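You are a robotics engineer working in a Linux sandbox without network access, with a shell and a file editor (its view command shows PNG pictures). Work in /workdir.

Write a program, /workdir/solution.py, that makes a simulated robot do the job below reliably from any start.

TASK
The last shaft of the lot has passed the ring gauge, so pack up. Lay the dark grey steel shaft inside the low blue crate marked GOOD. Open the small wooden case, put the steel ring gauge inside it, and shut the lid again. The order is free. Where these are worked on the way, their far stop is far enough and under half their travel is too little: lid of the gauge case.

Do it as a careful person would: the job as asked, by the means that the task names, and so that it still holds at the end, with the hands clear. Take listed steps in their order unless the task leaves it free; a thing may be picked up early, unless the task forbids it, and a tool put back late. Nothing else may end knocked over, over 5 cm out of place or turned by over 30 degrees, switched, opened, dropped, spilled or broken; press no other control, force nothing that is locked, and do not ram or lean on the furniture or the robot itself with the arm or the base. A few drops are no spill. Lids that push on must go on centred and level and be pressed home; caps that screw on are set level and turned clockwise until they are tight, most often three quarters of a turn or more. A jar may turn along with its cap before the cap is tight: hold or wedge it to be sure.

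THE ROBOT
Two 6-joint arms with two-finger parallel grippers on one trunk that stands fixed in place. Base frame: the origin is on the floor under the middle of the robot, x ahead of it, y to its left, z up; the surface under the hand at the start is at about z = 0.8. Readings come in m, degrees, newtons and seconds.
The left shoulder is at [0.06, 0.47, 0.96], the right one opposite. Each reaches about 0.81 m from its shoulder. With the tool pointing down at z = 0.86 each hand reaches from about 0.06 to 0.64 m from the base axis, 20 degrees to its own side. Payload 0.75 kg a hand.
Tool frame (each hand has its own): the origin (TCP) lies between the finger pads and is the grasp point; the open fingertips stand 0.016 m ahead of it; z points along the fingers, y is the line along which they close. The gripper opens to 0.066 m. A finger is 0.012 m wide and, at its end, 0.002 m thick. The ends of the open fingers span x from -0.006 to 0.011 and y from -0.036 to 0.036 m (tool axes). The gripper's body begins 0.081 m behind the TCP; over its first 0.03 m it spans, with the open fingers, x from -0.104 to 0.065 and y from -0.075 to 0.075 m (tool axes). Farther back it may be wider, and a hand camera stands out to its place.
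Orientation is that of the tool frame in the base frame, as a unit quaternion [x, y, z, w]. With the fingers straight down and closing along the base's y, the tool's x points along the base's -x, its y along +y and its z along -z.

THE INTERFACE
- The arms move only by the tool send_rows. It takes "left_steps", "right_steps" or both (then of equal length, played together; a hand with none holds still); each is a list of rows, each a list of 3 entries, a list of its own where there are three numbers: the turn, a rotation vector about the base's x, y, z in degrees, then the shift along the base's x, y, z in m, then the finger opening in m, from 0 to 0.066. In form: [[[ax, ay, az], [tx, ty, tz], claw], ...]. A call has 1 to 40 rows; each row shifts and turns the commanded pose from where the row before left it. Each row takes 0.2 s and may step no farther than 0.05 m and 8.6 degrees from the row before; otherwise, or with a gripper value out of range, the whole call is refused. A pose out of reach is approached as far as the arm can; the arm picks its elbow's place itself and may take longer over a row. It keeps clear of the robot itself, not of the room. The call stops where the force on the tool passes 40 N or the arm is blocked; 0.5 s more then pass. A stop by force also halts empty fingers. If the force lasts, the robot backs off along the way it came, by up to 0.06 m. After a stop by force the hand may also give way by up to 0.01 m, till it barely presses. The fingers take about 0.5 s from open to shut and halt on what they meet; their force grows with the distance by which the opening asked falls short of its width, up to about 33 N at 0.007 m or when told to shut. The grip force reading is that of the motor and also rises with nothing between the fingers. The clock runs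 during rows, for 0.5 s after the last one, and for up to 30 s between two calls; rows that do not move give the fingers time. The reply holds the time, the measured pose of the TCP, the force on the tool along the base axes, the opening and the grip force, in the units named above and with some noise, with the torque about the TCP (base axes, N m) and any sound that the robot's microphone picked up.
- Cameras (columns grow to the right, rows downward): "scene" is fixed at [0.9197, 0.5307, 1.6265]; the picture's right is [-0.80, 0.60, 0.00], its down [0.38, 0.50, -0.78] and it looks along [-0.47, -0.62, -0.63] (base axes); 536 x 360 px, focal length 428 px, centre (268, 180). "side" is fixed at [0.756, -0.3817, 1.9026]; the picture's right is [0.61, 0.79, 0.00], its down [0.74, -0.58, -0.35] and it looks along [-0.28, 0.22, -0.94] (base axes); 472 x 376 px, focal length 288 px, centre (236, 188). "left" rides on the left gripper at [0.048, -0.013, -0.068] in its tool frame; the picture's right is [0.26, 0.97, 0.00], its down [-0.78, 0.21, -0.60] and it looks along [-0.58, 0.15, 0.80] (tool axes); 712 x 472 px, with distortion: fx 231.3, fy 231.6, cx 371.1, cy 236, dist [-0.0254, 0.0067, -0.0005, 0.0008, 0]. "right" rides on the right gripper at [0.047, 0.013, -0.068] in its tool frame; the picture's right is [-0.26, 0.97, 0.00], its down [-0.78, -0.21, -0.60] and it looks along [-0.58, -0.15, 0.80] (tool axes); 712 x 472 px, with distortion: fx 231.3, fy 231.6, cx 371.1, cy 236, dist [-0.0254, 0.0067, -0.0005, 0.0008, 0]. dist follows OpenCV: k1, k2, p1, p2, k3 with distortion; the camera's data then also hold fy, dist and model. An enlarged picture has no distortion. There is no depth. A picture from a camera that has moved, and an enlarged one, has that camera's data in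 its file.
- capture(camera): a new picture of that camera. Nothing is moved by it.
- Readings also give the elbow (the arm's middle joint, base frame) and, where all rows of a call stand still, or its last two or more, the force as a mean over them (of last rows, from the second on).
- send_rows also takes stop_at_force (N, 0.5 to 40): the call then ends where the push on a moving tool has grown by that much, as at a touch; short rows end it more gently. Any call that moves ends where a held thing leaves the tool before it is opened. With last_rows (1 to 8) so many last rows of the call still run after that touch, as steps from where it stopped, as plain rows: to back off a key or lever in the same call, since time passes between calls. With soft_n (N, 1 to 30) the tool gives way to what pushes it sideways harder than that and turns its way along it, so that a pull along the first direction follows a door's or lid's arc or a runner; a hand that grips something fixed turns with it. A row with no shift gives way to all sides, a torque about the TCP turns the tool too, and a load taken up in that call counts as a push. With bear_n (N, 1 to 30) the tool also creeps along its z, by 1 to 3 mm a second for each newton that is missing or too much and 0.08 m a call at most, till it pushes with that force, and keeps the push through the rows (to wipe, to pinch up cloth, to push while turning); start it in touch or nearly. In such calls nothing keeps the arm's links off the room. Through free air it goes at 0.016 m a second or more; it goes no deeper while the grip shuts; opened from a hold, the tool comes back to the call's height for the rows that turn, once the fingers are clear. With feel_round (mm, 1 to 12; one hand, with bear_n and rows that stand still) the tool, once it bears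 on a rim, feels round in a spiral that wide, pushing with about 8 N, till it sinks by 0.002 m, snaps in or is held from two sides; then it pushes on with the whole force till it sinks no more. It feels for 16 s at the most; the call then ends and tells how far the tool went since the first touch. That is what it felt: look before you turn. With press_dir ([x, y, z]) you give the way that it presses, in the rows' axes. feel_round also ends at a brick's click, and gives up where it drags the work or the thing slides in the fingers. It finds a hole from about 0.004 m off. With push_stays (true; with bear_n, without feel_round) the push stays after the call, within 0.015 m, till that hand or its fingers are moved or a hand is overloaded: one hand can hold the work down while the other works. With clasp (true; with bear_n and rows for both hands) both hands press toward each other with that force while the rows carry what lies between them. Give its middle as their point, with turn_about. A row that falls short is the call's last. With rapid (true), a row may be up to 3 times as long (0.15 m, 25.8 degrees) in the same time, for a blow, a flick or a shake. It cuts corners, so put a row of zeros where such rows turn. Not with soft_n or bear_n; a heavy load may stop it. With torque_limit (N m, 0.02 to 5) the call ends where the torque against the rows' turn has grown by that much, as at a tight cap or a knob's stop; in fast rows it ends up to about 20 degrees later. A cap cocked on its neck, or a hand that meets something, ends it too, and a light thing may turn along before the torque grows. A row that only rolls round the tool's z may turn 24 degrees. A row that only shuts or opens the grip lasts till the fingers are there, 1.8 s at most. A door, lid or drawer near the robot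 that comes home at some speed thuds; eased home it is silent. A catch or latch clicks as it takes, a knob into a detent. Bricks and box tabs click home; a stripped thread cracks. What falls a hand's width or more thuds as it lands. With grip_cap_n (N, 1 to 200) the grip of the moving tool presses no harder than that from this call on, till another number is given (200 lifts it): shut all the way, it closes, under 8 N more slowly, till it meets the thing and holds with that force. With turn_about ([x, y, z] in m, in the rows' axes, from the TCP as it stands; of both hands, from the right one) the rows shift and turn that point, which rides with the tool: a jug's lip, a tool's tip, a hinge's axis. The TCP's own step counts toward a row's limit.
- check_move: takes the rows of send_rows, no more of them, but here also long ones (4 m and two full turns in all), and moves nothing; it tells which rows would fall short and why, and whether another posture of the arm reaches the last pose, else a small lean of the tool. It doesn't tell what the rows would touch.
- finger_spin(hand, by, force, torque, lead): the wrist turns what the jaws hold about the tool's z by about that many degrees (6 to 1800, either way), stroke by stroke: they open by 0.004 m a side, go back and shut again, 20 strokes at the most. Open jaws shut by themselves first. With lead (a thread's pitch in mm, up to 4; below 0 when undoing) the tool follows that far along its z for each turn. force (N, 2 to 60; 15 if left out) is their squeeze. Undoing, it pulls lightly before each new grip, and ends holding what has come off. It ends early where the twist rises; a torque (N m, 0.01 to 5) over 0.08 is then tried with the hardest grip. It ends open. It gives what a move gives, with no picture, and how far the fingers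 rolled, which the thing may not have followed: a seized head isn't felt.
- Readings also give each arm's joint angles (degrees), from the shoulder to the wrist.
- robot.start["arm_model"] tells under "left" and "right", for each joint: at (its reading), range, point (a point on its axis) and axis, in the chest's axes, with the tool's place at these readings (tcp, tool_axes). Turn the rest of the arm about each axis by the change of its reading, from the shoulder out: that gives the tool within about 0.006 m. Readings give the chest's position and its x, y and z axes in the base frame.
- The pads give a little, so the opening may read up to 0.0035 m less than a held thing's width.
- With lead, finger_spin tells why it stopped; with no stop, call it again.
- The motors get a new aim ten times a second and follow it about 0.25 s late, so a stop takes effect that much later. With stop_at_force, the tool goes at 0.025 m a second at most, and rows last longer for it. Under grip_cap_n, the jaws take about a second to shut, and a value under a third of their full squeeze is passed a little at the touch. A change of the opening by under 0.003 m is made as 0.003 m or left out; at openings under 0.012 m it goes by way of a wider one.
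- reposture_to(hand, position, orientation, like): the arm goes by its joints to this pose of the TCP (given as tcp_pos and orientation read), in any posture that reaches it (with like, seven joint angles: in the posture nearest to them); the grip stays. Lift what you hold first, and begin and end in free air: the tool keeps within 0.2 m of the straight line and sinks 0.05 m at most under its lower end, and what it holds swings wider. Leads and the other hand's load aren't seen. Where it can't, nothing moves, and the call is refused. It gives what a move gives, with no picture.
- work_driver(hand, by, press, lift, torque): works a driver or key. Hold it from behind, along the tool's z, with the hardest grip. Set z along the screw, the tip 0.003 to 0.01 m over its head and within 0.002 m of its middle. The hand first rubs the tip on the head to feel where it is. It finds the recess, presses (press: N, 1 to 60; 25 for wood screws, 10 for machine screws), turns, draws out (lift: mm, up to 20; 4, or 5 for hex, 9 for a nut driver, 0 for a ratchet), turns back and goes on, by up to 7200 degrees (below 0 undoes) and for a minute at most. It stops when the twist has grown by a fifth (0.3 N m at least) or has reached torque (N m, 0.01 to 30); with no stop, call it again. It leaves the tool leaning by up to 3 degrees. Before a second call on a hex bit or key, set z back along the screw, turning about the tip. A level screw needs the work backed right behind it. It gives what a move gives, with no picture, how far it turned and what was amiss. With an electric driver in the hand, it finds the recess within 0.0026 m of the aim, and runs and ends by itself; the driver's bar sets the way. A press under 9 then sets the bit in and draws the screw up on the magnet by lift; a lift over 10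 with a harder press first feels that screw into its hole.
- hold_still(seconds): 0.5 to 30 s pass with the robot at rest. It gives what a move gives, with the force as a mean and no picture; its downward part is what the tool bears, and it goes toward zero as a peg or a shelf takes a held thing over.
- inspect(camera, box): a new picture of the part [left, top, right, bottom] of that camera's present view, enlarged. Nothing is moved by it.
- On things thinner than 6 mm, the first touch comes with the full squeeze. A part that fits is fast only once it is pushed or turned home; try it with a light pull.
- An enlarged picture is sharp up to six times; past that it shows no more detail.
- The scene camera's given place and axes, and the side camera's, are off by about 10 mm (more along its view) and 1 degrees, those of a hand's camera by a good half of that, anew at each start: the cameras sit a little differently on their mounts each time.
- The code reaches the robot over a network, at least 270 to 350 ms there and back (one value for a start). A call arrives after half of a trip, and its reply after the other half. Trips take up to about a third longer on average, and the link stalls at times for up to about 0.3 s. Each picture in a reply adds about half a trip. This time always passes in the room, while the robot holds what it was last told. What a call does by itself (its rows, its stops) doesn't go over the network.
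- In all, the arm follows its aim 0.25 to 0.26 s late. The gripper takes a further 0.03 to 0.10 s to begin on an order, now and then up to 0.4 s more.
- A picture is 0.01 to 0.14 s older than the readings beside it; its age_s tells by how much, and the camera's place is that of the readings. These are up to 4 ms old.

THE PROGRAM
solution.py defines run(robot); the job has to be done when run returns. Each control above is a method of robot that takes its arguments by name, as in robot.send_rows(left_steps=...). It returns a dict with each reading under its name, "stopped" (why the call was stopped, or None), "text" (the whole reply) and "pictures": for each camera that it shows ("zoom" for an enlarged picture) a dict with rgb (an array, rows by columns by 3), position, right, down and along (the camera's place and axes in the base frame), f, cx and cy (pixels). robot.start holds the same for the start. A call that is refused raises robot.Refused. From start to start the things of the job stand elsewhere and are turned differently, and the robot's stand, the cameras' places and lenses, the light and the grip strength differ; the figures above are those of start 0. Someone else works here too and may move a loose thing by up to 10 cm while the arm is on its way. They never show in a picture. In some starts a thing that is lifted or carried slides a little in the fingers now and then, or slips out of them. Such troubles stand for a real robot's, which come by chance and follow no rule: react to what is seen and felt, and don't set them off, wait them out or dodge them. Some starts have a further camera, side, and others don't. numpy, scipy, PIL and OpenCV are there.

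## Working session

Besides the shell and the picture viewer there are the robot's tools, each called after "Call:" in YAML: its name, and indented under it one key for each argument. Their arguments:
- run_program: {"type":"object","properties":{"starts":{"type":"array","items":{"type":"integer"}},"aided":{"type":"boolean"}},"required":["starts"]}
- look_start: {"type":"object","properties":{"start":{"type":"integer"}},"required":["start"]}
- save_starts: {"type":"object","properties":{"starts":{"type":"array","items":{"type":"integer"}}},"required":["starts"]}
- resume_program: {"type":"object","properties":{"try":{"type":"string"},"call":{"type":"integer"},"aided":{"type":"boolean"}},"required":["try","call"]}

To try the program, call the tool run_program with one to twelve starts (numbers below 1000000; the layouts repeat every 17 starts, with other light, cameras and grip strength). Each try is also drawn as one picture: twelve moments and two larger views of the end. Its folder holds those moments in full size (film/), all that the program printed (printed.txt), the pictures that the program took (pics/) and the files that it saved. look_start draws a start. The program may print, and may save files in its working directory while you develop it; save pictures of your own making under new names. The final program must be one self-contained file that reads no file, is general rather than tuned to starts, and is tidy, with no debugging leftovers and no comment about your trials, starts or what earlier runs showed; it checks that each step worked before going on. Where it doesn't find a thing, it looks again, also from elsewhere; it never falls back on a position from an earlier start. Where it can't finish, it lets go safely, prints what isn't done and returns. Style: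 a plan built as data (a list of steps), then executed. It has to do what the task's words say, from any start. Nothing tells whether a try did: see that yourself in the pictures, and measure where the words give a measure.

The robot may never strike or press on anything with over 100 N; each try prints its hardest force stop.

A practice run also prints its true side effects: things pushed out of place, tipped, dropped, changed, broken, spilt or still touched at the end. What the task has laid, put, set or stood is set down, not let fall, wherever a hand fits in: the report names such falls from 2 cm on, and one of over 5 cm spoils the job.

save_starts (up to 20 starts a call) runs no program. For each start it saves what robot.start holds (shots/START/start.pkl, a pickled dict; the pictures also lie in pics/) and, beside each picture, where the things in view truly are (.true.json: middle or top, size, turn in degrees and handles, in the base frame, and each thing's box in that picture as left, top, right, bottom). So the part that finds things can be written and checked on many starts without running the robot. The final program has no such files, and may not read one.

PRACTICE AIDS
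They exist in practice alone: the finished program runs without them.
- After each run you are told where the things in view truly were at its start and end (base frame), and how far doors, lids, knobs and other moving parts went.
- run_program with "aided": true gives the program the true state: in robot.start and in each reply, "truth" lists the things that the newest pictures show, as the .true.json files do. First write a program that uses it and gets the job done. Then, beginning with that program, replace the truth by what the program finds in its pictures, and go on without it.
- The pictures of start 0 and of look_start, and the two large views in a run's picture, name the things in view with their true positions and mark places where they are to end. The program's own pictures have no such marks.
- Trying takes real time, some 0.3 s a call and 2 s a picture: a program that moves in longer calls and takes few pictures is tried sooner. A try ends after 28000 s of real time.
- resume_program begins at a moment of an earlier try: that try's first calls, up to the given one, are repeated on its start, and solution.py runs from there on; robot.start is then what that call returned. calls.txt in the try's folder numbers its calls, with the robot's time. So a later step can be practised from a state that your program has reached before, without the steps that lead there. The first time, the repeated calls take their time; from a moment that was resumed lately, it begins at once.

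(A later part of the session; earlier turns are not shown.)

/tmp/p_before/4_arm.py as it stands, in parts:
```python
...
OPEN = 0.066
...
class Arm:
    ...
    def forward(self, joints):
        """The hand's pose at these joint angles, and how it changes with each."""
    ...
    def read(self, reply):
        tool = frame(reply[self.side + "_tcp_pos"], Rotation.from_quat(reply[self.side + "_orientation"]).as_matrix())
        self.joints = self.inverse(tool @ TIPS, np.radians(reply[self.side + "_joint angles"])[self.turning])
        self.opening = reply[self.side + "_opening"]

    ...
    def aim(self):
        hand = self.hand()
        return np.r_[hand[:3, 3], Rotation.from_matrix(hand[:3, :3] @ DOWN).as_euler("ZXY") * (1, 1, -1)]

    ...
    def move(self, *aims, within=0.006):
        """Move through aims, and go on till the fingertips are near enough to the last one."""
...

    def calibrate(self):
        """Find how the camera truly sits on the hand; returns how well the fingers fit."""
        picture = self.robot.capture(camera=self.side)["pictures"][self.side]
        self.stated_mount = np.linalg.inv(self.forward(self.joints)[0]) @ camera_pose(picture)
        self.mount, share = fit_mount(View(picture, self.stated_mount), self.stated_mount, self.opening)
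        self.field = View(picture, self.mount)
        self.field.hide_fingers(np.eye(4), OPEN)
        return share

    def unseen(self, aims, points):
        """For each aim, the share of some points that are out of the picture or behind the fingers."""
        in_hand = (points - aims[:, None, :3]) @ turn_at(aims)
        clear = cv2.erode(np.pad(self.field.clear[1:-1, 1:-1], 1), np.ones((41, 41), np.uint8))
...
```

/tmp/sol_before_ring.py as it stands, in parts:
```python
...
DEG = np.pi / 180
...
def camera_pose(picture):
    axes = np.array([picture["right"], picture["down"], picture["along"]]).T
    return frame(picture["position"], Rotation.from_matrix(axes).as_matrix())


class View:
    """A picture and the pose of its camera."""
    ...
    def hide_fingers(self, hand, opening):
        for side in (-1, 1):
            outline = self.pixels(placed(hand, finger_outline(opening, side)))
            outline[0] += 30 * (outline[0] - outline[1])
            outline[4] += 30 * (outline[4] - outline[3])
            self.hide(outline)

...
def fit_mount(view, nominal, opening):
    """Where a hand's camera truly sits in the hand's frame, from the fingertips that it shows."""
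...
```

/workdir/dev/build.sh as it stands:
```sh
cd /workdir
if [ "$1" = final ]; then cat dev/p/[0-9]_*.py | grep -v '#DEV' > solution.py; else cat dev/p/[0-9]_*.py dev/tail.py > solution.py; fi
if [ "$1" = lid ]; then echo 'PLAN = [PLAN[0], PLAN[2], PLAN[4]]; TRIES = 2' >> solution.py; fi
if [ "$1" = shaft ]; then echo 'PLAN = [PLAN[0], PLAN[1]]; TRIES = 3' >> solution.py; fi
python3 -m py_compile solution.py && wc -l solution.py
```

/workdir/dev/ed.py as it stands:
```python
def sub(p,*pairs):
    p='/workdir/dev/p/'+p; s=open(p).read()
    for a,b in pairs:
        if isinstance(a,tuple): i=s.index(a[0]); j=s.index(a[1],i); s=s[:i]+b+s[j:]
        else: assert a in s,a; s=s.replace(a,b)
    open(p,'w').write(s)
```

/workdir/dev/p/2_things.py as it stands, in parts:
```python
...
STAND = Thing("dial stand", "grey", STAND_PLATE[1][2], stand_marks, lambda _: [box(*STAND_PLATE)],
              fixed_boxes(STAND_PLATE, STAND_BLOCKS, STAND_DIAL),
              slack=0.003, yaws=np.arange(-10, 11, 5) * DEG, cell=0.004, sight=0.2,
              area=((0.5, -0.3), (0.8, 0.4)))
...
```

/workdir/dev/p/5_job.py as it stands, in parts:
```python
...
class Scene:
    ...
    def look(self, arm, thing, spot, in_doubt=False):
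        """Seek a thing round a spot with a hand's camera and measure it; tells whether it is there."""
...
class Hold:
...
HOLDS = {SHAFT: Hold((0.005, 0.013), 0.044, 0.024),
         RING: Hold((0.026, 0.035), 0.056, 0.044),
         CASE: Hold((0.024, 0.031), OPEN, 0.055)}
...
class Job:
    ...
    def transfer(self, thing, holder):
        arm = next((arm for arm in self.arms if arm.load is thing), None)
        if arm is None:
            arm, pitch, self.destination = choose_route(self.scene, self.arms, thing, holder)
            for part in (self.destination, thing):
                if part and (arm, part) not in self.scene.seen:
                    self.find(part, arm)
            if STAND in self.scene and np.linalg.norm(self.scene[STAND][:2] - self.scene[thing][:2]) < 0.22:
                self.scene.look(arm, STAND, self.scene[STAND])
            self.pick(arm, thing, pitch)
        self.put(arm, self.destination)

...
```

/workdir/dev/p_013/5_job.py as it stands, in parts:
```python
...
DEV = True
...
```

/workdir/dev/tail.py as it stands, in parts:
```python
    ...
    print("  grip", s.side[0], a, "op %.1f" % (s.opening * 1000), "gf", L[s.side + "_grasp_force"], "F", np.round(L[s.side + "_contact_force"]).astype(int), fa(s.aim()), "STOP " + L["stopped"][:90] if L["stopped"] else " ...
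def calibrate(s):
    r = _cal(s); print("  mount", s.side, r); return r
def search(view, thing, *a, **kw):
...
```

```bash
cd /workdir; export OMP_NUM_THREADS=1 OPENBLAS_NUM_THREADS=1
cat > /tmp/e.py <<'EOF'
exec(open('/workdir/dev/ed.py').read())
sub('4_arm.py',
(('    def calibrate(self):','        self.field = View(picture, self.mount)'),
'''    def calibrate(self):
        """Find how the camera truly sits on the hand, at a place where the fingers stand out."""
        fits = []
        while len(fits) < 4 and not any(share > 0.9 for _, share in fits):
            if fits:
                self.move(self.aim() + (0.03, 0, 0.02, 0, 0, 8 * DEG), within=0.02)
            picture = self.robot.capture(camera=self.side)["pictures"][self.side]
            self.stated_mount = np.linalg.inv(self.forward(self.joints)[0]) @ camera_pose(picture)
            fits.append(fit_mount(View(picture, self.stated_mount), self.stated_mount, self.opening))
        self.mount = max(fits, key=lambda fit: fit[1])[0]
        print("  mount", self.side, [round(fit[1], 2) for fit in fits])  #DEV
'''),
("""        self.field.hide_fingers(np.eye(4), OPEN)
        return share
""","""        self.field.hide_fingers(np.eye(4), OPEN)
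"""))
sub('5_job.py',
("Hold((0.026, 0.035), 0.056","Hold((0.0285, 0.035), 0.056"),
("""            if STAND in self.scene and np.linalg.norm(self.scene[STAND][:2] - self.scene[thing][:2]) < 0.22:
                self.scene.look(arm, STAND, self.scene[STAND])
""","""            if STAND in self.scene and (arm, STAND) not in self.scene.seen:
                if np.linalg.norm(self.scene[STAND][:2] - self.scene[thing][:2]) < 0.22:
                    self.scene.look(arm, STAND, self.scene[STAND])
"""))
EOF
cat dev/ed.py; python /tmp/e.py; sed -i 's/^def calibrate(s):$/def calibrate(s):/; s/    r = _cal(s); print("  mount", s.side, r); return r/    return _cal(s)/' dev/tail.py; bash dev/build.sh; sed -n '/def calibrate/,/def unseen/p' dev/p/4_arm.py
(python dev/t_search.py 0 17 > /tmp/s1.txt & python dev/t_search.py 17 34 > /tmp/s2.txt; wait); cut -c1-128 /tmp/s1.txt /tmp/s2.txt
```

```text
def sub(p,*pairs):
    p='/workdir/dev/p/'+p; s=open(p).read()
    for a,b in pairs:
        if isinstance(a,tuple): i=s.index(a[0]); j=s.index(a[1],i); s=s[:i]+b+s[j:]
        else: assert a in s,a; s=s.replace(a,b)
    open(p,'w').write(s)
1337 solution.py
    def calibrate(self):
        """Find how the camera truly sits on the hand, at a place where the fingers stand out."""
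        fits = []
        while len(fits) < 4 and not any(share > 0.9 for _, share in fits):
            if fits:
                self.move(self.aim() + (0.03, 0, 0.02, 0, 0, 8 * DEG), within=0.02)
            picture = self.robot.capture(camera=self.side)["pictures"][self.side]
            self.stated_mount = np.linalg.inv(self.forward(self.joints)[0]) @ camera_pose(picture)
            fits.append(fit_mount(View(picture, self.stated_mount), self.stated_mount, self.opening))
        self.mount = max(fits, key=lambda fit: fit[1])[0]
        print("  mount", self.side, [round(fit[1], 2) for fit in fits])  #DEV
        self.field = View(picture, self.mount)
        self.field.hide_fingers(np.eye(4), OPEN)

    def unseen(self, aims, points):
 0 | sh 0.87 20 ri 0.97 17 ca 0.58 14 cr 0.95 30 di 0.78 18 | sh 0.83 13 ri 0.94 16 ca 0.91 20 cr 1.00 14 di 0.93 15 [-4.7 2.4 -
 1 | sh 0.85 21 ri 0.98 18 ca 0.90 18 cr 0.84 33 di 0.83 21 | sh 0.76 18 ri 0.99  9 ca 0.92  9 cr 1.00 18 di 0.98  7 [-5.1 -2.6 
 2 | sh 0.95 16 ri 0.97 19 ca 0.89 19 cr 0.56 22 di 0.90 23 | sh 0.63 43 ri 0.96 14 ca 0.85 12 cr 1.00 16 di 0.96 17 [-8.4 6.9 1
 3 | sh 0.98 20 ri 0.95 18 ca 0.90  9 cr 0.98 16 di 0.90 12 | sh 0.97 20 ri 0.95 16 ca 0.96 14 cr 1.00 20 di 0.97 18 [ 2.4 -1. -
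 4 | sh 0.98 21 ri 0.87 29 ca 0.97 17 cr 0.77 54 di 0.39 17 | sh 0.81 12 ri 0.90 13 ca 0.94 11 cr 1.00 15 di 0.94 14 [-0.2 -5.7 
 5 | sh 0.94 17 ri 0.99 19 ca 0.89 21 cr 0.58 21 di 0.92 24 | sh 0.90  7 ri 0.69 11 ca 0.95  6 cr 1.00  5 di 0.90  6 [-7.7 5.  0
 6 | sh 0.89  8 ri 0.99 21 ca 0.94 17 cr 1.00 27 di 0.98 18 | sh 0.75  3 ri 0.94  1 ca 0.93  4 cr 1.00  5 di 0.89  6 [-4.1 0.4 -
 7 | sh 0.97 31 ri 0.89 23 ca 0.82 36 cr 0.53 27 di 0.46 60* | sh 0.70 21 ri 0.99 10 ca 0.98 12 cr 1.00 11 di 0.93  4 [-2.6 0.8 
 8 | sh 0.96 31 ri 0.97 23 ca 0.74 16 cr 0.54 21 di 0.92 18 | sh 0.87 29 ri 0.99 16 ca 0.92 19 cr 1.00 18 di 0.98 19 [ 0.8 -0.8 
 9 | sh 0.99 34 ri 0.97 30 ca 0.90 30 cr 0.54 32 di 0.95 20 | sh 0.57 23 ri 0.94 25 ca 0.81 23 cr 0.99 27 di 0.98 22 [-3.9 7.7 9
10 | sh 0.99 13 ri 0.99  7 ca 0.91  2 cr 0.48 14 di 0.90  4 | sh 0.81 28 ri 0.98 29 ca 0.92 34 cr 1.00 25 di 0.90 27 [-0.3 4. -4
11 | sh 0.86 22 ri 0.90 19 ca 0.93 24 cr 0.53 20 di 0.68 16 | sh 0.79 14 ri 0.93 15 ca 0.94 16 cr 1.00 14 di 0.87 18 [ 2.2 4.7 -
12 | sh 0.98 14 ri 0.96 15 ca 0.80 16 cr 0.49 10 di 0.92 16 | sh 0.97  4 ri 0.81  4 ca 0.96  3 cr 0.87 11 di 0.94  7 [-0.4 2.4 1
13 | sh 0.94 11 ri 0.94 12 ca 0.76 17 cr 0.48  9 di 0.91 16 | sh 0.95 17 ri 1.00 13 ca 0.93 15 cr 0.66 11 di 0.98 13 [-3.5 -5.6 
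14 | sh 0.87 43 ri 0.90 39 ca 0.91 37 cr 0.99 32 di 0.93 28 | sh 0.79 11 ri 1.00 11 ca 0.84  8 cr 0.72  9 di 0.92 12 [-1.1 1.3 -
15 | sh 0.94 21 ri 0.92 23 ca 0.84 23 cr 0.51 14 di 0.94 18 | sh 0.97 11 ri 0.99 11 ca 0.97 14 cr 1.00 11 di 0.99 11 [-2.7 0.4 -
16 | sh 0.83 22 ri 0.93 18 ca 0.84 16 cr 0.50 16 di 0.92 16 | sh 0.75 11 ri 0.91  4 ca 0.88  7 cr 1.00  7 di 0.95  6 [ 0.7 4.1 -
17 | sh 0.96 21 ri 0.96 19 ca 0.94 25 cr 0.57 67* di 0.95 19 | sh 0.89  2 ri 0.97  3 ca 0.93  2 cr 1.00  5 di 0.93  3 [-5.2 -0.6
18 | sh 0.95 21 ri 0.61 21 ca 0.87 19 cr 0.99 22 di 0.96 21 | sh 0.58 25 ri 0.99 10 ca 0.96 11 cr 0.99  4 di 0.97  4 [ 5. -4.4 -
19 | sh 0.94 11 ri 0.94 13 ca 0.80  2 cr 0.58 14 di 0.66  4 | sh 0.68 17 ri 0.92 21 ca 0.84 20 cr 1.00 21 di 0.97 20 [-10.  -0.3
20 | sh 0.97 13 ri 0.94 13 ca 0.93 10 cr 0.59 14 di 0.88 13 | sh 0.95 14 ri 0.96 16 ca 0.91 19 cr 1.00 14 di 0.95 18 [-2.7 0.1 -
21 | sh 0.99 19 ri 0.98 17 ca 0.87 18 cr 0.52 18 di 0.94 17 | sh 0.73  6 ri 0.97 21 ca 0.97 25 cr 1.00 20 di 0.98 22 [ 2.1 -6.9 
22 | sh 0.88 11 ri 0.96 13 ca 0.95  6 cr 0.98 16 di 0.93 11 | sh 0.97  9 ri 1.00  6 ca 0.90 10 cr 1.00 15 di 0.94 11 [-3.9 3. -1
23 | sh 0.82 18 ri 0.93 11 ca 0.77 13 cr 0.52 14 di 0.56  6 | sh 0.50 330* ri 0.98  5 ca 0.87  2 cr 1.00  7 di 0.96  6 [ 1.1 1.3
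24 | sh 0.99 14 ri 0.97 12 ca 0.95 11 cr 0.51 25 di 0.91  4 | sh 0.91 16 ri 0.91 14 ca 0.75 14 cr 1.00 16 di 0.97 17 [ 1.2 1.7 -
25 | sh 0.95 10 ri 0.97  6 ca 0.87  3 cr 0.57 10 di 0.87  6 | sh 0.97  4 ri 0.99  6 ca 0.93  6 cr 0.94 10 di 0.87  6 [-5.1 2.3 3
26 | sh 0.99 19 ri 0.90 16 ca 0.79  7 cr 0.54 10 di 0.80  7 | sh 0.89  2 ri 0.70  4 ca 0.95  3 cr 0.98  5 di 0.92  4 [-6.1 2.1 -
27 | sh 0.92 35 ri 0.55 361* ca 0.90 27 cr 0.95 35 di 0.87 30 | sh 0.80  7 ri 0.97  9 ca 0.82 12 cr 0.55  5 di 0.96 10 [-0.5 -2.
28 | sh 0.84 16 ri 0.94 15 ca 0.88 14 cr 0.53 75* di 0.89 11 | sh 0.88  4 ri 0.94  4 ca 0.85  4 cr 0.98 11 di 0.96  4 [ 1.7 -0.6
29 | sh 0.92 38 ri 0.78 40 ca 0.85 44 cr 0.87 39 di 0.95 39 | sh 0.99 11 ri 0.98 10 ca 0.94 13 cr 1.00  7 di 0.95  8 [-6.2 -1.5 
30 | sh 0.96 39 ri 0.96 41 ca 0.95 29 cr 1.00 52 di 0.93 33 | sh 0.83 16 ri 0.92 18 ca 0.94 19 cr 0.54 17 di 0.88 19 [-2.9 -1.2 
31 | sh 0.96  4 ri 0.97  4 ca 0.90  4 cr 0.85  6 di 0.90  4 | sh 0.83 290* ri 0.98  7 ca 0.84 10 cr 0.96  9 di 0.98 13 [ 3.7  4.
32 | sh 0.91 515* ri 0.60 254* ca 0.61 13 cr 0.76 18 di 0.89 11 | sh 0.97  6 ri 0.94  8 ca 0.93  8 cr 1.00  5 di 0.94  7 [-8.2 0
33 | sh 0.86 17 ri 0.97 16 ca 0.94 24 cr 0.48 25 di 0.94 22 | sh 0.78 18 ri 0.96 11 ca 0.96 13 cr 0.99 20 di 1.00 16 [-5.1 3.3 2
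```

Call:
run_program:
  starts: [5032,7027,20411,31415,77777,123456,271828,500003,654321,999331]
  aided: false

```text
start 5032: the program ran to its end; ended at 243 s after 102 calls; force stops 0; side effects: none; picture: runs/020_start5032/film.png
truly, at the start (base frame, m): dark steel shaft middle [0.363, -0.212, 0.805], turned 70.0 degrees; crate for good shafts top [0.73, -0.27, 0.814], turned -90.0 degrees; lid of the gauge case middle [0.286, 0.155, 0.824], turned to -0.0 degrees (shut 0.0, open 105.0); 10 mm GO ring gauge middle [0.437, -0.021, 0.805], turned 125.0 degrees; gauge case top [0.286, 0.154, 0.806], turned 160.0 degrees; wooden gauge case middle [0.286, 0.154, 0.81], turned 160.0 degrees; dial arm middle [0.588, 0.066, 0.925], turned to -0.0 degrees (shut 0.0, open 100.0); dial plunger middle [0.575, 0.07, 0.874], slid to -0.0 (shut 0.0, open 0.008)
truly, at the end (base frame, m): dark steel shaft middle [0.691, -0.272, 0.819], turned 50.0 degrees; crate for good shafts top [0.73, -0.27, 0.814], turned -90.0 degrees; lid of the gauge case middle [0.287, 0.157, 0.824], turned to -0.0 degrees (shut 0.0, open 105.0); 10 mm GO ring gauge middle [0.288, 0.161, 0.811], turned 80.0 degrees; gauge case top [0.287, 0.156, 0.806], turned 160.0 degrees; wooden gauge case middle [0.287, 0.156, 0.81], turned 160.0 degrees; reject crate middle [0.62, -0.59, 0.837], turned -90.0 degrees; steel shaft middle [0.651, 0.494, 0.805], turned 180.0 degrees; steel shaft middle [0.647, 0.525, 0.805], turned 180.0 degrees; steel shaft middle [0.66, 0.504, 0.805], turned 180.0 degrees; steel shaft middle [0.648, 0.545, 0.805], turned 180.0 degrees; steel shaft middle [0.647, 0.556, 0.805], turned 180.0 degrees; red-marked steel shaft middle [0.662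, 0.515, 0.805], turned 180.0 degrees; steel shaft middle [0.662, 0.535, 0.805], turned 180.0 degrees; yellow-marked steel shaft middle [0.657, 0.565, 0.805], turned 180.0 degrees
truly, parts that move: lid of the gauge case turns from 0 (shut) to 105 (open) degrees: -0 at the start, -0 to 105 on the way, -0 at the end; dial arm turns from 0 (shut) to 100 (open) degrees: -0 at the start, -0 to -0 on the way, -0 at the end; dial plunger slides from 0 (shut) to 8 (open) mm: -0 at the start, -0 to -0 on the way, -0 at the end; right bench drawer slides from 0 (shut) to 340 (open) mm: 0 at the start, 0 to 0 on the way, 0 at the end; digital scale tare button slides from 0 (shut) to 2 (open) mm: -0 at the start, -0 to -0 on the way, -0 at the end; dial needle turns from 0 (shut) to 576 (open) degrees: -0.1 at the start, -0.1 to -0.1 on the way, -0.1 at the end; sliding jaw of the caliper slides from 0 (shut) to 130 (open) mm: 20 at the start, 20 to 20 on the way, 20 at the end

start 7027: the program ran to its end; ended at 240 s after 103 calls; force stops 0; side effects: none; picture: runs/020_start7027/film.png
truly, at the start (base frame, m): dark steel shaft middle [0.266, -0.088, 0.805], turned 72.0 degrees; crate for good shafts top [0.73, -0.37, 0.814], turned -90.0 degrees; lid of the gauge case middle [0.345, 0.173, 0.824], turned to -0.0 degrees (shut 0.0, open 105.0); 10 mm GO ring gauge middle [0.415, -0.075, 0.805], turned -18.0 degrees; gauge case top [0.344, 0.173, 0.806], turned 55.0 degrees; wooden gauge case middle [0.344, 0.173, 0.81], turned 55.0 degrees; dial needle middle [0.564, -0.03, 0.931], turned to -0.1 degrees (shut 0.0, open 576.0); dial arm middle [0.588, -0.034, 0.925], turned to -0.0 degrees (shut 0.0, open 100.0); dial plunger middle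 [0.575, -0.03, 0.874], slid to -0.0 (shut 0.0, open 0.008)
truly, at the end (base frame, m): dark steel shaft middle [0.693, -0.369, 0.819], turned -50.0 degrees; crate for good shafts top [0.73, -0.37, 0.814], turned -90.0 degrees; lid of the gauge case middle [0.347, 0.169, 0.824], turned to -0.0 degrees (shut 0.0, open 105.0); 10 mm GO ring gauge middle [0.352, 0.167, 0.811], turned -154.0 degrees; gauge case top [0.347, 0.17, 0.806], turned 56.0 degrees; wooden gauge case middle [0.347, 0.17, 0.81], turned 56.0 degrees; reject crate middle [0.62, -0.69, 0.837], turned -90.0 degrees
truly, parts that move: lid of the gauge case turns from 0 (shut) to 105 (open) degrees: -0 at the start, -0 to 105 on the way, -0 at the end; dial needle turns from 0 (shut) to 576 (open) degrees: -0.1 at the start, -0.1 to -0.1 on the way, -0.1 at the end; dial arm turns from 0 (shut) to 100 (open) degrees: -0 at the start, -0 to -0 on the way, -0 at the end; dial plunger slides from 0 (shut) to 8 (open) mm: -0 at the start, -0 to -0 on the way, -0 at the end; sliding jaw of the caliper slides from 0 (shut) to 130 (open) mm: 20 at the start, 20 to 20 on the way, 20 at the end; right bench drawer slides from 0 (shut) to 340 (open) mm: 0 at the start, 0 to 0 on the way, 0 at the end

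start 20411: the program ran to its end; ended at 279 s after 127 calls; force stops 1, the hardest at 40 N; side effects: none; picture: runs/020_start20411/film.png
truly, at the start (base frame, m): dark steel shaft middle [0.344, -0.114, 0.805], turned -130.0 degrees; crate for good shafts top [0.78, -0.32, 0.814], turned -90.0 degrees; lid of the gauge case middle [0.455, 0.127, 0.824], turned to -0.0 degrees (shut 0.0, open 105.0); 10 mm GO ring gauge middle [0.465, -0.186, 0.805], turned 143.0 degrees; gauge case top [0.454, 0.127, 0.806], turned 67.0 degrees; wooden gauge case middle [0.454, 0.127, 0.81], turned 67.0 degrees; dial arm middle [0.638, 0.016, 0.925], turned to -0.0 degrees (shut 0.0, open 100.0); dial plunger middle [0.625, 0.02, 0.874], slid to -0.0 (shut 0.0, open 0.008)
truly, at the end (base frame, m): dark steel shaft middle [0.755, -0.339, 0.819], turned -140.0 degrees; crate for good shafts top [0.78, -0.32, 0.814], turned -90.0 degrees; lid of the gauge case middle [0.455, 0.127, 0.824], turned to -0.0 degrees (shut 0.0, open 105.0); 10 mm GO ring gauge middle [0.463, 0.145, 0.811], turned 7.0 degrees; gauge case top [0.454, 0.128, 0.806], turned 66.0 degrees; wooden gauge case middle [0.454, 0.128, 0.81], turned 66.0 degrees; right bench drawer middle [0.442, -0.48, 0.652], slid to 0.0 (shut 0.0, open 0.34); steel shaft middle [0.697, 0.475, 0.805], turned 180.0 degrees; steel shaft middle [0.701, 0.444, 0.805], turned 180.0 degrees; steel shaft middle [0.698, 0.495, 0.805], turned 180.0 degrees; steel shaft middle [0.697, 0.506, 0.805], turned 180.0 degrees; reject crate middle [0.67, -0.64, 0.837], turned -90.0 degrees
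truly, parts that move: lid of the gauge case turns from 0 (shut) to 105 (open) degrees: -0 at the start, -0 to 105 on the way, -0 at the end; dial arm turns from 0 (shut) to 100 (open) degrees: -0 at the start, -0 to -0 on the way, -0 at the end; dial plunger slides from 0 (shut) to 8 (open) mm: -0 at the start, -0 to -0 on the way, -0 at the end; right bench drawer slides from 0 (shut) to 340 (open) mm: 0 at the start, 0 to 0 on the way, 0 at the end; dial needle turns from 0 (shut) to 576 (open) degrees: -0.1 at the start, -0.1 to -0.1 on the way, -0.1 at the end; digital scale tare button slides from 0 (shut) to 2 (open) mm: -0 at the start, -0 to -0 on the way, -0 at the end; sliding jaw of the caliper slides from 0 (shut) to 130 (open) mm: 20 at the start, 20 to 20 on the way, 20 at the end
open the case: the case has been moved
put the ring gauge in the case: the left arm was stopped: stopped in row 40 (left hand): the force on the tool passed its limit at 40 N (the readings are from after the stop); the commanded pose is now the measured one

start 31415: the program ran to its end; ended at 238 s after 105 calls; force stops 0; side effects: none; picture: runs/020_start31415/film.png
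truly, at the start (base frame, m): dark steel shaft middle [0.288, -0.045, 0.805], turned -129.0 degrees; crate for good shafts top [0.73, -0.32, 0.814], turned -90.0 degrees; lid of the gauge case middle [0.461, 0.22, 0.824], turned to -0.0 degrees (shut 0.0, open 105.0); 10 mm GO ring gauge middle [0.406, -0.041, 0.805], turned 41.0 degrees; gauge case top [0.462, 0.221, 0.806], turned -51.0 degrees; wooden gauge case middle [0.462, 0.221, 0.81], turned -51.0 degrees; dial arm middle [0.588, 0.016, 0.925], turned to -0.0 degrees (shut 0.0, open 100.0); dial plunger middle [0.575, 0.02, 0.874], slid to -0.0 (shut 0.0, open 0.008)
truly, at the end (base frame, m): dark steel shaft middle [0.695, -0.32, 0.819], turned 131.0 degrees; crate for good shafts top [0.73, -0.32, 0.814], turned -90.0 degrees; lid of the gauge case middle [0.464, 0.221, 0.824], turned to -0.0 degrees (shut 0.0, open 105.0); 10 mm GO ring gauge middle [0.463, 0.219, 0.811], turned 129.0 degrees; gauge case top [0.465, 0.222, 0.806], turned -50.0 degrees; wooden gauge case middle [0.465, 0.222, 0.81], turned -50.0 degrees; steel shaft middle [0.651, 0.444, 0.805], turned 180.0 degrees; steel shaft middle [0.647, 0.475, 0.805], turned 180.0 degrees; steel shaft middle [0.648, 0.495, 0.805], turned 180.0 degrees; steel shaft middle [0.647, 0.506, 0.805], turned 180.0 degrees; steel shaft middle [0.659, 0.454, 0.805], turned 180.0 degrees; red-marked steel shaft middle [0.662, 0.465, 0.805], turned 180.0 degrees; steel shaft middle [0.662, 0.485, 0.805], turned 180.0 degrees; yellow-marked steel shaft middle [0.657, 0.515, 0.805], turned 180.0 degrees; reject crate middle [0.62, -0.64, 0.837], turned -90.0 degrees
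truly, parts that move: lid of the gauge case turns from 0 (shut) to 105 (open) degrees: -0 at the start, -0 to 105 on the way, -0 at the end; dial arm turns from 0 (shut) to 100 (open) degrees: -0 at the start, -0 to -0 on the way, -0 at the end; dial plunger slides from 0 (shut) to 8 (open) mm: -0 at the start, -0 to -0 on the way, -0 at the end; right bench drawer slides from 0 (shut) to 340 (open) mm: 0 at the start, 0 to 0 on the way, 0 at the end; dial needle turns from 0 (shut) to 576 (open) degrees: -0.1 at the start, -0.1 to -0.1 on the way, -0.1 at the end; sliding jaw of the caliper slides from 0 (shut) to 130 (open) mm: 20 at the start, 20 to 20 on the way, 20 at the end

start 77777: the program ran to its end; ended at 254 s after 107 calls; force stops 0; side effects: none; picture: runs/020_start77777/film.png
truly, at the start (base frame, m): dark steel shaft middle [0.39, -0.239, 0.805], turned 15.0 degrees; crate for good shafts top [0.78, -0.32, 0.814], turned -90.0 degrees; lid of the gauge case middle [0.329, 0.037, 0.824], turned to -0.0 degrees (shut 0.0, open 105.0); 10 mm GO ring gauge middle [0.493, -0.163, 0.805], turned -97.0 degrees; gauge case top [0.328, 0.037, 0.806], turned 83.0 degrees; wooden gauge case middle [0.328, 0.037, 0.81], turned 83.0 degrees; dial arm middle [0.638, 0.016, 0.925], turned to -0.0 degrees (shut 0.0, open 100.0); dial plunger middle [0.625, 0.02, 0.874], slid to -0.0 (shut 0.0, open 0.008)
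truly, at the end (base frame, m): dark steel shaft middle [0.748, -0.345, 0.819], turned 40.0 degrees; crate for good shafts top [0.78, -0.32, 0.814], turned -90.0 degrees; lid of the gauge case middle [0.327, 0.04, 0.824], turned to -0.0 degrees (shut 0.0, open 105.0); 10 mm GO ring gauge middle [0.331, 0.042, 0.811], turned 111.0 degrees; gauge case top [0.326, 0.041, 0.806], turned 83.0 degrees; right bench drawer middle [0.443, -0.48, 0.652], slid to 0.0 (shut 0.0, open 0.34); steel shaft middle [0.697, 0.475, 0.805], turned 180.0 degrees; steel shaft middle [0.701, 0.444, 0.805], turned -180.0 degrees; steel shaft middle [0.698, 0.496, 0.805], turned -180.0 degrees; steel shaft middle [0.697, 0.506, 0.805], turned -180.0 degrees; wooden gauge case middle [0.326, 0.041, 0.81], turned 83.0 degrees; steel shaft middle [0.709, 0.454, 0.805], turned -180.0 degrees; red-marked steel shaft middle [0.712, 0.465, 0.805], turned -180.0 degrees; reject crate middle [0.67, -0.64, 0.837], turned -90.0 degrees; steel shaft middle [0.712, 0.486, 0.805], turned -180.0 degrees; yellow-marked steel shaft middle [0.707, 0.515, 0.805], turned 180.0 degrees
truly, parts that move: lid of the gauge case turns from 0 (shut) to 105 (open) degrees: -0 at the start, -0 to 105 on the way, -0 at the end; dial arm turns from 0 (shut) to 100 (open) degrees: -0 at the start, -0 to -0 on the way, -0 at the end; dial plunger slides from 0 (shut) to 8 (open) mm: -0 at the start, -0 to -0 on the way, -0 at the end; right bench drawer slides from 0 (shut) to 340 (open) mm: 0 at the start, 0 to 0 on the way, 0 at the end; sliding jaw of the caliper slides from 0 (shut) to 130 (open) mm: 20 at the start, 20 to 20 on the way, 20 at the end; dial needle turns from 0 (shut) to 576 (open) degrees: -0.1 at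 the start, -0.1 to -0.1 on the way, -0.1 at the end

start 123456: the program ran to its end; ended at 251 s after 106 calls; force stops 0; side effects: none; picture: runs/020_start123456/film.png
truly, at the start (base frame, m): dark steel shaft middle [0.39, -0.239, 0.805], turned 15.0 degrees; crate for good shafts top [0.78, -0.32, 0.814], turned -90.0 degrees; lid of the gauge case middle [0.329, 0.037, 0.824], turned to -0.0 degrees (shut 0.0, open 105.0); 10 mm GO ring gauge middle [0.493, -0.163, 0.805], turned -97.0 degrees; gauge case top [0.328, 0.037, 0.806], turned 82.0 degrees; wooden gauge case middle [0.328, 0.037, 0.81], turned 82.0 degrees; dial needle middle [0.614, 0.02, 0.931], turned to -0.1 degrees (shut 0.0, open 576.0); dial arm middle [0.638, 0.016, 0.925], turned to -0.0 degrees (shut 0.0, open 100.0); dial plunger middle [0.625, 0.02, 0.874], slid to -0.0 (shut 0.0, open 0.008)
truly, at the end (base frame, m): dark steel shaft middle [0.753, -0.34, 0.819], turned 40.0 degrees; crate for good shafts top [0.78, -0.32, 0.814], turned -90.0 degrees; lid of the gauge case middle [0.329, 0.04, 0.824], turned to -0.0 degrees (shut 0.0, open 105.0); 10 mm GO ring gauge middle [0.331, 0.041, 0.811], turned 111.0 degrees; gauge case top [0.328, 0.04, 0.806], turned 82.0 degrees; right bench drawer middle [0.442, -0.48, 0.652], slid to 0.0 (shut 0.0, open 0.34); steel shaft middle [0.697, 0.475, 0.805], turned 180.0 degrees; steel shaft middle [0.701, 0.444, 0.805], turned 180.0 degrees; steel shaft middle [0.698, 0.495, 0.805], turned 180.0 degrees; steel shaft middle [0.697, 0.506, 0.805], turned 180.0 degrees; wooden gauge case middle [0.328, 0.04, 0.81], turned 82.0 degrees; steel shaft middle [0.709, 0.454, 0.805], turned 180.0 degrees; reject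 crate middle [0.67, -0.64, 0.837], turned -90.0 degrees; red-marked steel shaft middle [0.712, 0.465, 0.805], turned 180.0 degrees
truly, parts that move: lid of the gauge case turns from 0 (shut) to 105 (open) degrees: -0 at the start, -0 to 105 on the way, -0 at the end; dial needle turns from 0 (shut) to 576 (open) degrees: -0.1 at the start, -0.1 to -0.1 on the way, -0.1 at the end; dial arm turns from 0 (shut) to 100 (open) degrees: -0 at the start, -0 to -0 on the way, -0 at the end; dial plunger slides from 0 (shut) to 8 (open) mm: -0 at the start, -0 to -0 on the way, -0 at the end; right bench drawer slides from 0 (shut) to 340 (open) mm: 0 at the start, 0 to 0 on the way, 0 at the end; digital scale tare button slides from 0 (shut) to 2 (open) mm: -0 at the start, -0 to -0 on the way, -0 at the end; sliding jaw of the caliper slides from 0 (shut) to 130 (open) mm: 20 at the start, 20 to 20 on the way, 20 at the end

start 271828: the program ran to its end; ended at 231 s after 104 calls; force stops 0; side effects: none; picture: runs/020_start271828/film.png
truly, at the start (base frame, m): dark steel shaft middle [0.395, -0.095, 0.805], turned -72.0 degrees; crate for good shafts top [0.73, -0.32, 0.814], turned -90.0 degrees; lid of the gauge case middle [0.453, 0.189, 0.824], turned to -0.0 degrees (shut 0.0, open 105.0); 10 mm GO ring gauge middle [0.309, -0.001, 0.805], turned 10.0 degrees; gauge case top [0.454, 0.189, 0.806], turned -124.0 degrees; wooden gauge case middle [0.454, 0.189, 0.81], turned -124.0 degrees; dial arm middle [0.588, 0.016, 0.925], turned to -0.0 degrees (shut 0.0, open 100.0); steel shaft middle [0.651, 0.444, 0.805], turned -180.0 degrees
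truly, at the end (base frame, m): dark steel shaft middle [0.695, -0.317, 0.819], turned 130.0 degrees; crate for good shafts top [0.73, -0.32, 0.814], turned -90.0 degrees; lid of the gauge case middle [0.45, 0.191, 0.824], turned to -0.0 degrees (shut 0.0, open 105.0); 10 mm GO ring gauge middle [0.45, 0.191, 0.811], turned 34.0 degrees; gauge case top [0.451, 0.191, 0.806], turned -125.0 degrees; wooden gauge case middle [0.451, 0.191, 0.81], turned -125.0 degrees; steel shaft middle [0.647, 0.475, 0.805], turned 180.0 degrees; steel shaft middle [0.651, 0.444, 0.805], turned -180.0 degrees; steel shaft middle [0.648, 0.496, 0.805], turned -180.0 degrees; steel shaft middle [0.647, 0.506, 0.805], turned -180.0 degrees; steel shaft middle [0.659, 0.454, 0.805], turned -180.0 degrees; red-marked steel shaft middle [0.662, 0.465, 0.805], turned -180.0 degrees; steel shaft middle [0.662, 0.486, 0.805], turned -180.0 degrees; yellow-marked steel shaft middle [0.657, 0.515, 0.805], turned 180.0 degrees; reject crate middle [0.62, -0.64, 0.837], turned -90.0 degrees
truly, parts that move: lid of the gauge case turns from 0 (shut) to 105 (open) degrees: -0 at the start, -0 to 105 on the way, -0 at the end; dial arm turns from 0 (shut) to 100 (open) degrees: -0 at the start, -0 to -0 on the way, -0 at the end; right bench drawer slides from 0 (shut) to 340 (open) mm: 0 at the start, 0 to 0 on the way, 0 at the end; dial needle turns from 0 (shut) to 576 (open) degrees: -0.1 at the start, -0.1 to -0.1 on the way, -0.1 at the end; dial plunger slides from 0 (shut) to 8 (open) mm: -0 at the start, -0 to -0 on the way, -0 at the end; sliding jaw of the caliper slides from 0 (shut) to 130 (open) mm: 20 at the start, 20 to 20 on the way, 20 at the end

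start 500003: the program ran to its end; ended at 249 s after 106 calls; force stops 0; side effects: none; picture: runs/020_start500003/film.png
truly, at the start (base frame, m): dark steel shaft middle [0.288, -0.045, 0.805], turned -129.0 degrees; crate for good shafts top [0.73, -0.32, 0.814], turned -90.0 degrees; lid of the gauge case middle [0.461, 0.22, 0.824], turned to -0.0 degrees (shut 0.0, open 105.0); 10 mm GO ring gauge middle [0.406, -0.041, 0.805], turned 41.0 degrees; gauge case top [0.462, 0.221, 0.806], turned -51.0 degrees; dial needle middle [0.564, 0.02, 0.931], turned to -0.1 degrees (shut 0.0, open 576.0); dial arm middle [0.588, 0.016, 0.925], turned to -0.0 degrees (shut 0.0, open 100.0); dial plunger middle [0.575, 0.02, 0.874], slid to -0.0 (shut 0.0, open 0.008); wooden gauge case middle [0.462, 0.221, 0.81], turned -51.0 degrees
truly, at the end (base frame, m): dark steel shaft middle [0.694, -0.321, 0.819], turned 130.0 degrees; crate for good shafts top [0.73, -0.32, 0.814], turned -90.0 degrees; lid of the gauge case middle [0.466, 0.216, 0.824], turned to -0.0 degrees (shut 0.0, open 105.0); 10 mm GO ring gauge middle [0.463, 0.212, 0.811], turned 126.0 degrees; gauge case top [0.467, 0.216, 0.806], turned -49.0 degrees; wooden gauge case middle [0.467, 0.216, 0.81], turned -49.0 degrees; right bench drawer middle [0.393, -0.48, 0.652], slid to 0.0 (shut 0.0, open 0.34); steel shaft middle [0.651, 0.444, 0.805], turned -180.0 degrees; steel shaft middle [0.647, 0.475, 0.805], turned 180.0 degrees; steel shaft middle [0.648, 0.496, 0.805], turned -180.0 degrees; steel shaft middle [0.647, 0.506, 0.805], turned -180.0 degrees; steel shaft middle [0.659, 0.454, 0.805], turned -180.0 degrees; red-marked steel shaft middle [0.662, 0.465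, 0.805], turned -180.0 degrees; steel shaft middle [0.662, 0.486, 0.805], turned -180.0 degrees; yellow-marked steel shaft middle [0.657, 0.515, 0.805], turned 180.0 degrees; reject crate middle [0.62, -0.64, 0.837], turned -90.0 degrees
truly, parts that move: lid of the gauge case turns from 0 (shut) to 105 (open) degrees: -0 at the start, -0 to 105 on the way, -0 at the end; dial needle turns from 0 (shut) to 576 (open) degrees: -0.1 at the start, -0.1 to -0.1 on the way, -0.1 at the end; dial arm turns from 0 (shut) to 100 (open) degrees: -0 at the start, -0 to -0 on the way, -0 at the end; dial plunger slides from 0 (shut) to 8 (open) mm: -0 at the start, -0 to -0 on the way, -0 at the end; right bench drawer slides from 0 (shut) to 340 (open) mm: 0 at the start, 0 to 0 on the way, 0 at the end; left bench drawer slides from 0 (shut) to 340 (open) mm: 0 at the start, 0 to 0 on the way, 0 at the end; sliding jaw of the caliper slides from 0 (shut) to 130 (open) mm: 20 at the start, 20 to 20 on the way, 20 at the end

start 654321: the program ran to its end; ended at 246 s after 103 calls; force stops 0; side effects: none; picture: runs/020_start654321/film.png
truly, at the start (base frame, m): dark steel shaft middle [0.285, -0.216, 0.805], turned 77.0 degrees; crate for good shafts top [0.73, -0.37, 0.814], turned -90.0 degrees; lid of the gauge case middle [0.361, 0.132, 0.824], turned to -0.0 degrees (shut 0.0, open 105.0); 10 mm GO ring gauge middle [0.407, -0.09, 0.805], turned -106.0 degrees; gauge case top [0.361, 0.133, 0.806], turned -16.0 degrees; wooden gauge case middle [0.361, 0.133, 0.81], turned -16.0 degrees; dial arm middle [0.588, -0.034, 0.925], turned to -0.0 degrees (shut 0.0, open 100.0); dial plunger middle [0.575, -0.03, 0.874], slid to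 -0.0 (shut 0.0, open 0.008)
truly, at the end (base frame, m): dark steel shaft middle [0.691, -0.372, 0.819], turned 50.0 degrees; crate for good shafts top [0.73, -0.37, 0.814], turned -90.0 degrees; lid of the gauge case middle [0.368, 0.135, 0.824], turned to -0.0 degrees (shut 0.0, open 105.0); 10 mm GO ring gauge middle [0.368, 0.131, 0.811], turned 28.0 degrees; gauge case top [0.369, 0.136, 0.806], turned -15.0 degrees; wooden gauge case middle [0.369, 0.136, 0.81], turned -15.0 degrees; steel shaft middle [0.647, 0.425, 0.805], turned 180.0 degrees; steel shaft middle [0.647, 0.456, 0.805], turned 180.0 degrees; steel shaft middle [0.648, 0.445, 0.805], turned 180.0 degrees; steel shaft middle [0.651, 0.394, 0.805], turned 180.0 degrees; yellow-marked steel shaft middle [0.657, 0.465, 0.805], turned 180.0 degrees; steel shaft middle [0.659, 0.404, 0.805], turned 180.0 degrees; red-marked steel shaft middle [0.662, 0.415, 0.805], turned 180.0 degrees; steel shaft middle [0.662, 0.435, 0.805], turned 180.0 degrees; reject crate middle [0.62, -0.69, 0.837], turned -90.0 degrees; crate for good shafts middle [0.73, -0.37, 0.837], turned -90.0 degrees
truly, parts that move: lid of the gauge case turns from 0 (shut) to 105 (open) degrees: -0 at the start, -0 to 105 on the way, -0 at the end; dial arm turns from 0 (shut) to 100 (open) degrees: -0 at the start, -0 to -0 on the way, -0 at the end; dial plunger slides from 0 (shut) to 8 (open) mm: -0 at the start, -0 to -0 on the way, -0 at the end; right bench drawer slides from 0 (shut) to 340 (open) mm: 0 at the start, 0 to 0 on the way, 0 at the end; sliding jaw of the caliper slides from 0 (shut) to 130 (open) mm: 20 at the start, 20 to 20 on the way, 20 at the end; dial needle turns from 0 (shut) to 576 (open) degrees: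 -0.1 at the start, -0.1 to -0.1 on the way, -0.1 at the end

start 999331: the program ran to its end; ended at 243 s after 105 calls; force stops 0; side effects: none; picture: runs/020_start999331/film.png
truly, at the start (base frame, m): dark steel shaft middle [0.433, -0.277, 0.805], turned -141.0 degrees; crate for good shafts top [0.78, -0.37, 0.814], turned -90.0 degrees; lid of the gauge case middle [0.359, 0.191, 0.824], turned to -0.0 degrees (shut 0.0, open 105.0); 10 mm GO ring gauge middle [0.532, -0.02, 0.805], turned -58.0 degrees; gauge case top [0.36, 0.191, 0.806], turned -72.0 degrees; wooden gauge case middle [0.36, 0.191, 0.81], turned -72.0 degrees; dial arm middle [0.638, -0.034, 0.925], turned to -0.0 degrees (shut 0.0, open 100.0); dial plunger middle [0.625, -0.03, 0.874], slid to -0.0 (shut 0.0, open 0.008)
truly, at the end (base frame, m): dark steel shaft middle [0.756, -0.37, 0.819], turned -135.0 degrees; crate for good shafts top [0.78, -0.37, 0.814], turned -90.0 degrees; lid of the gauge case middle [0.36, 0.192, 0.824], turned to -0.0 degrees (shut 0.0, open 105.0); 10 mm GO ring gauge middle [0.357, 0.189, 0.811], turned 3.0 degrees; gauge case top [0.36, 0.192, 0.806], turned -71.0 degrees; wooden gauge case middle [0.36, 0.192, 0.81], turned -71.0 degrees; right bench drawer middle [0.442, -0.53, 0.652], slid to 0.0 (shut 0.0, open 0.34); steel shaft middle [0.697, 0.425, 0.805], turned 180.0 degrees; steel shaft middle [0.697, 0.456, 0.805], turned 180.0 degrees; steel shaft middle [0.698, 0.445, 0.805], turned 180.0 degrees; steel shaft middle [0.701, 0.394, 0.805], turned 180.0 degrees; yellow-marked steel shaft middle [0.707, 0.465, 0.805], turned 180.0 degrees; steel shaft middle [0.709, 0.404, 0.805], turned 180.0 degrees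; red-marked steel shaft middle [0.712, 0.415, 0.805], turned 180.0 degrees; steel shaft middle [0.712, 0.435, 0.805], turned 180.0 degrees
truly, parts that move: lid of the gauge case turns from 0 (shut) to 105 (open) degrees: -0 at the start, -0 to 105 on the way, -0 at the end; dial arm turns from 0 (shut) to 100 (open) degrees: -0 at the start, -0 to -0 on the way, -0 at the end; dial plunger slides from 0 (shut) to 8 (open) mm: -0 at the start, -0 to -0 on the way, -0 at the end; left bench drawer slides from 0 (shut) to 340 (open) mm: 0 at the start, 0 to 0 on the way, 0 at the end; right bench drawer slides from 0 (shut) to 340 (open) mm: 0 at the start, 0 to 0 on the way, 0 at the end; dial needle turns from 0 (shut) to 576 (open) degrees: -0.1 at the start, -0.1 to -0.1 on the way, -0.1 at the end; sliding jaw of the caliper slides from 0 (shut) to 130 (open) mm: 20 at the start, 20 to 20 on the way, 20 at the end
```

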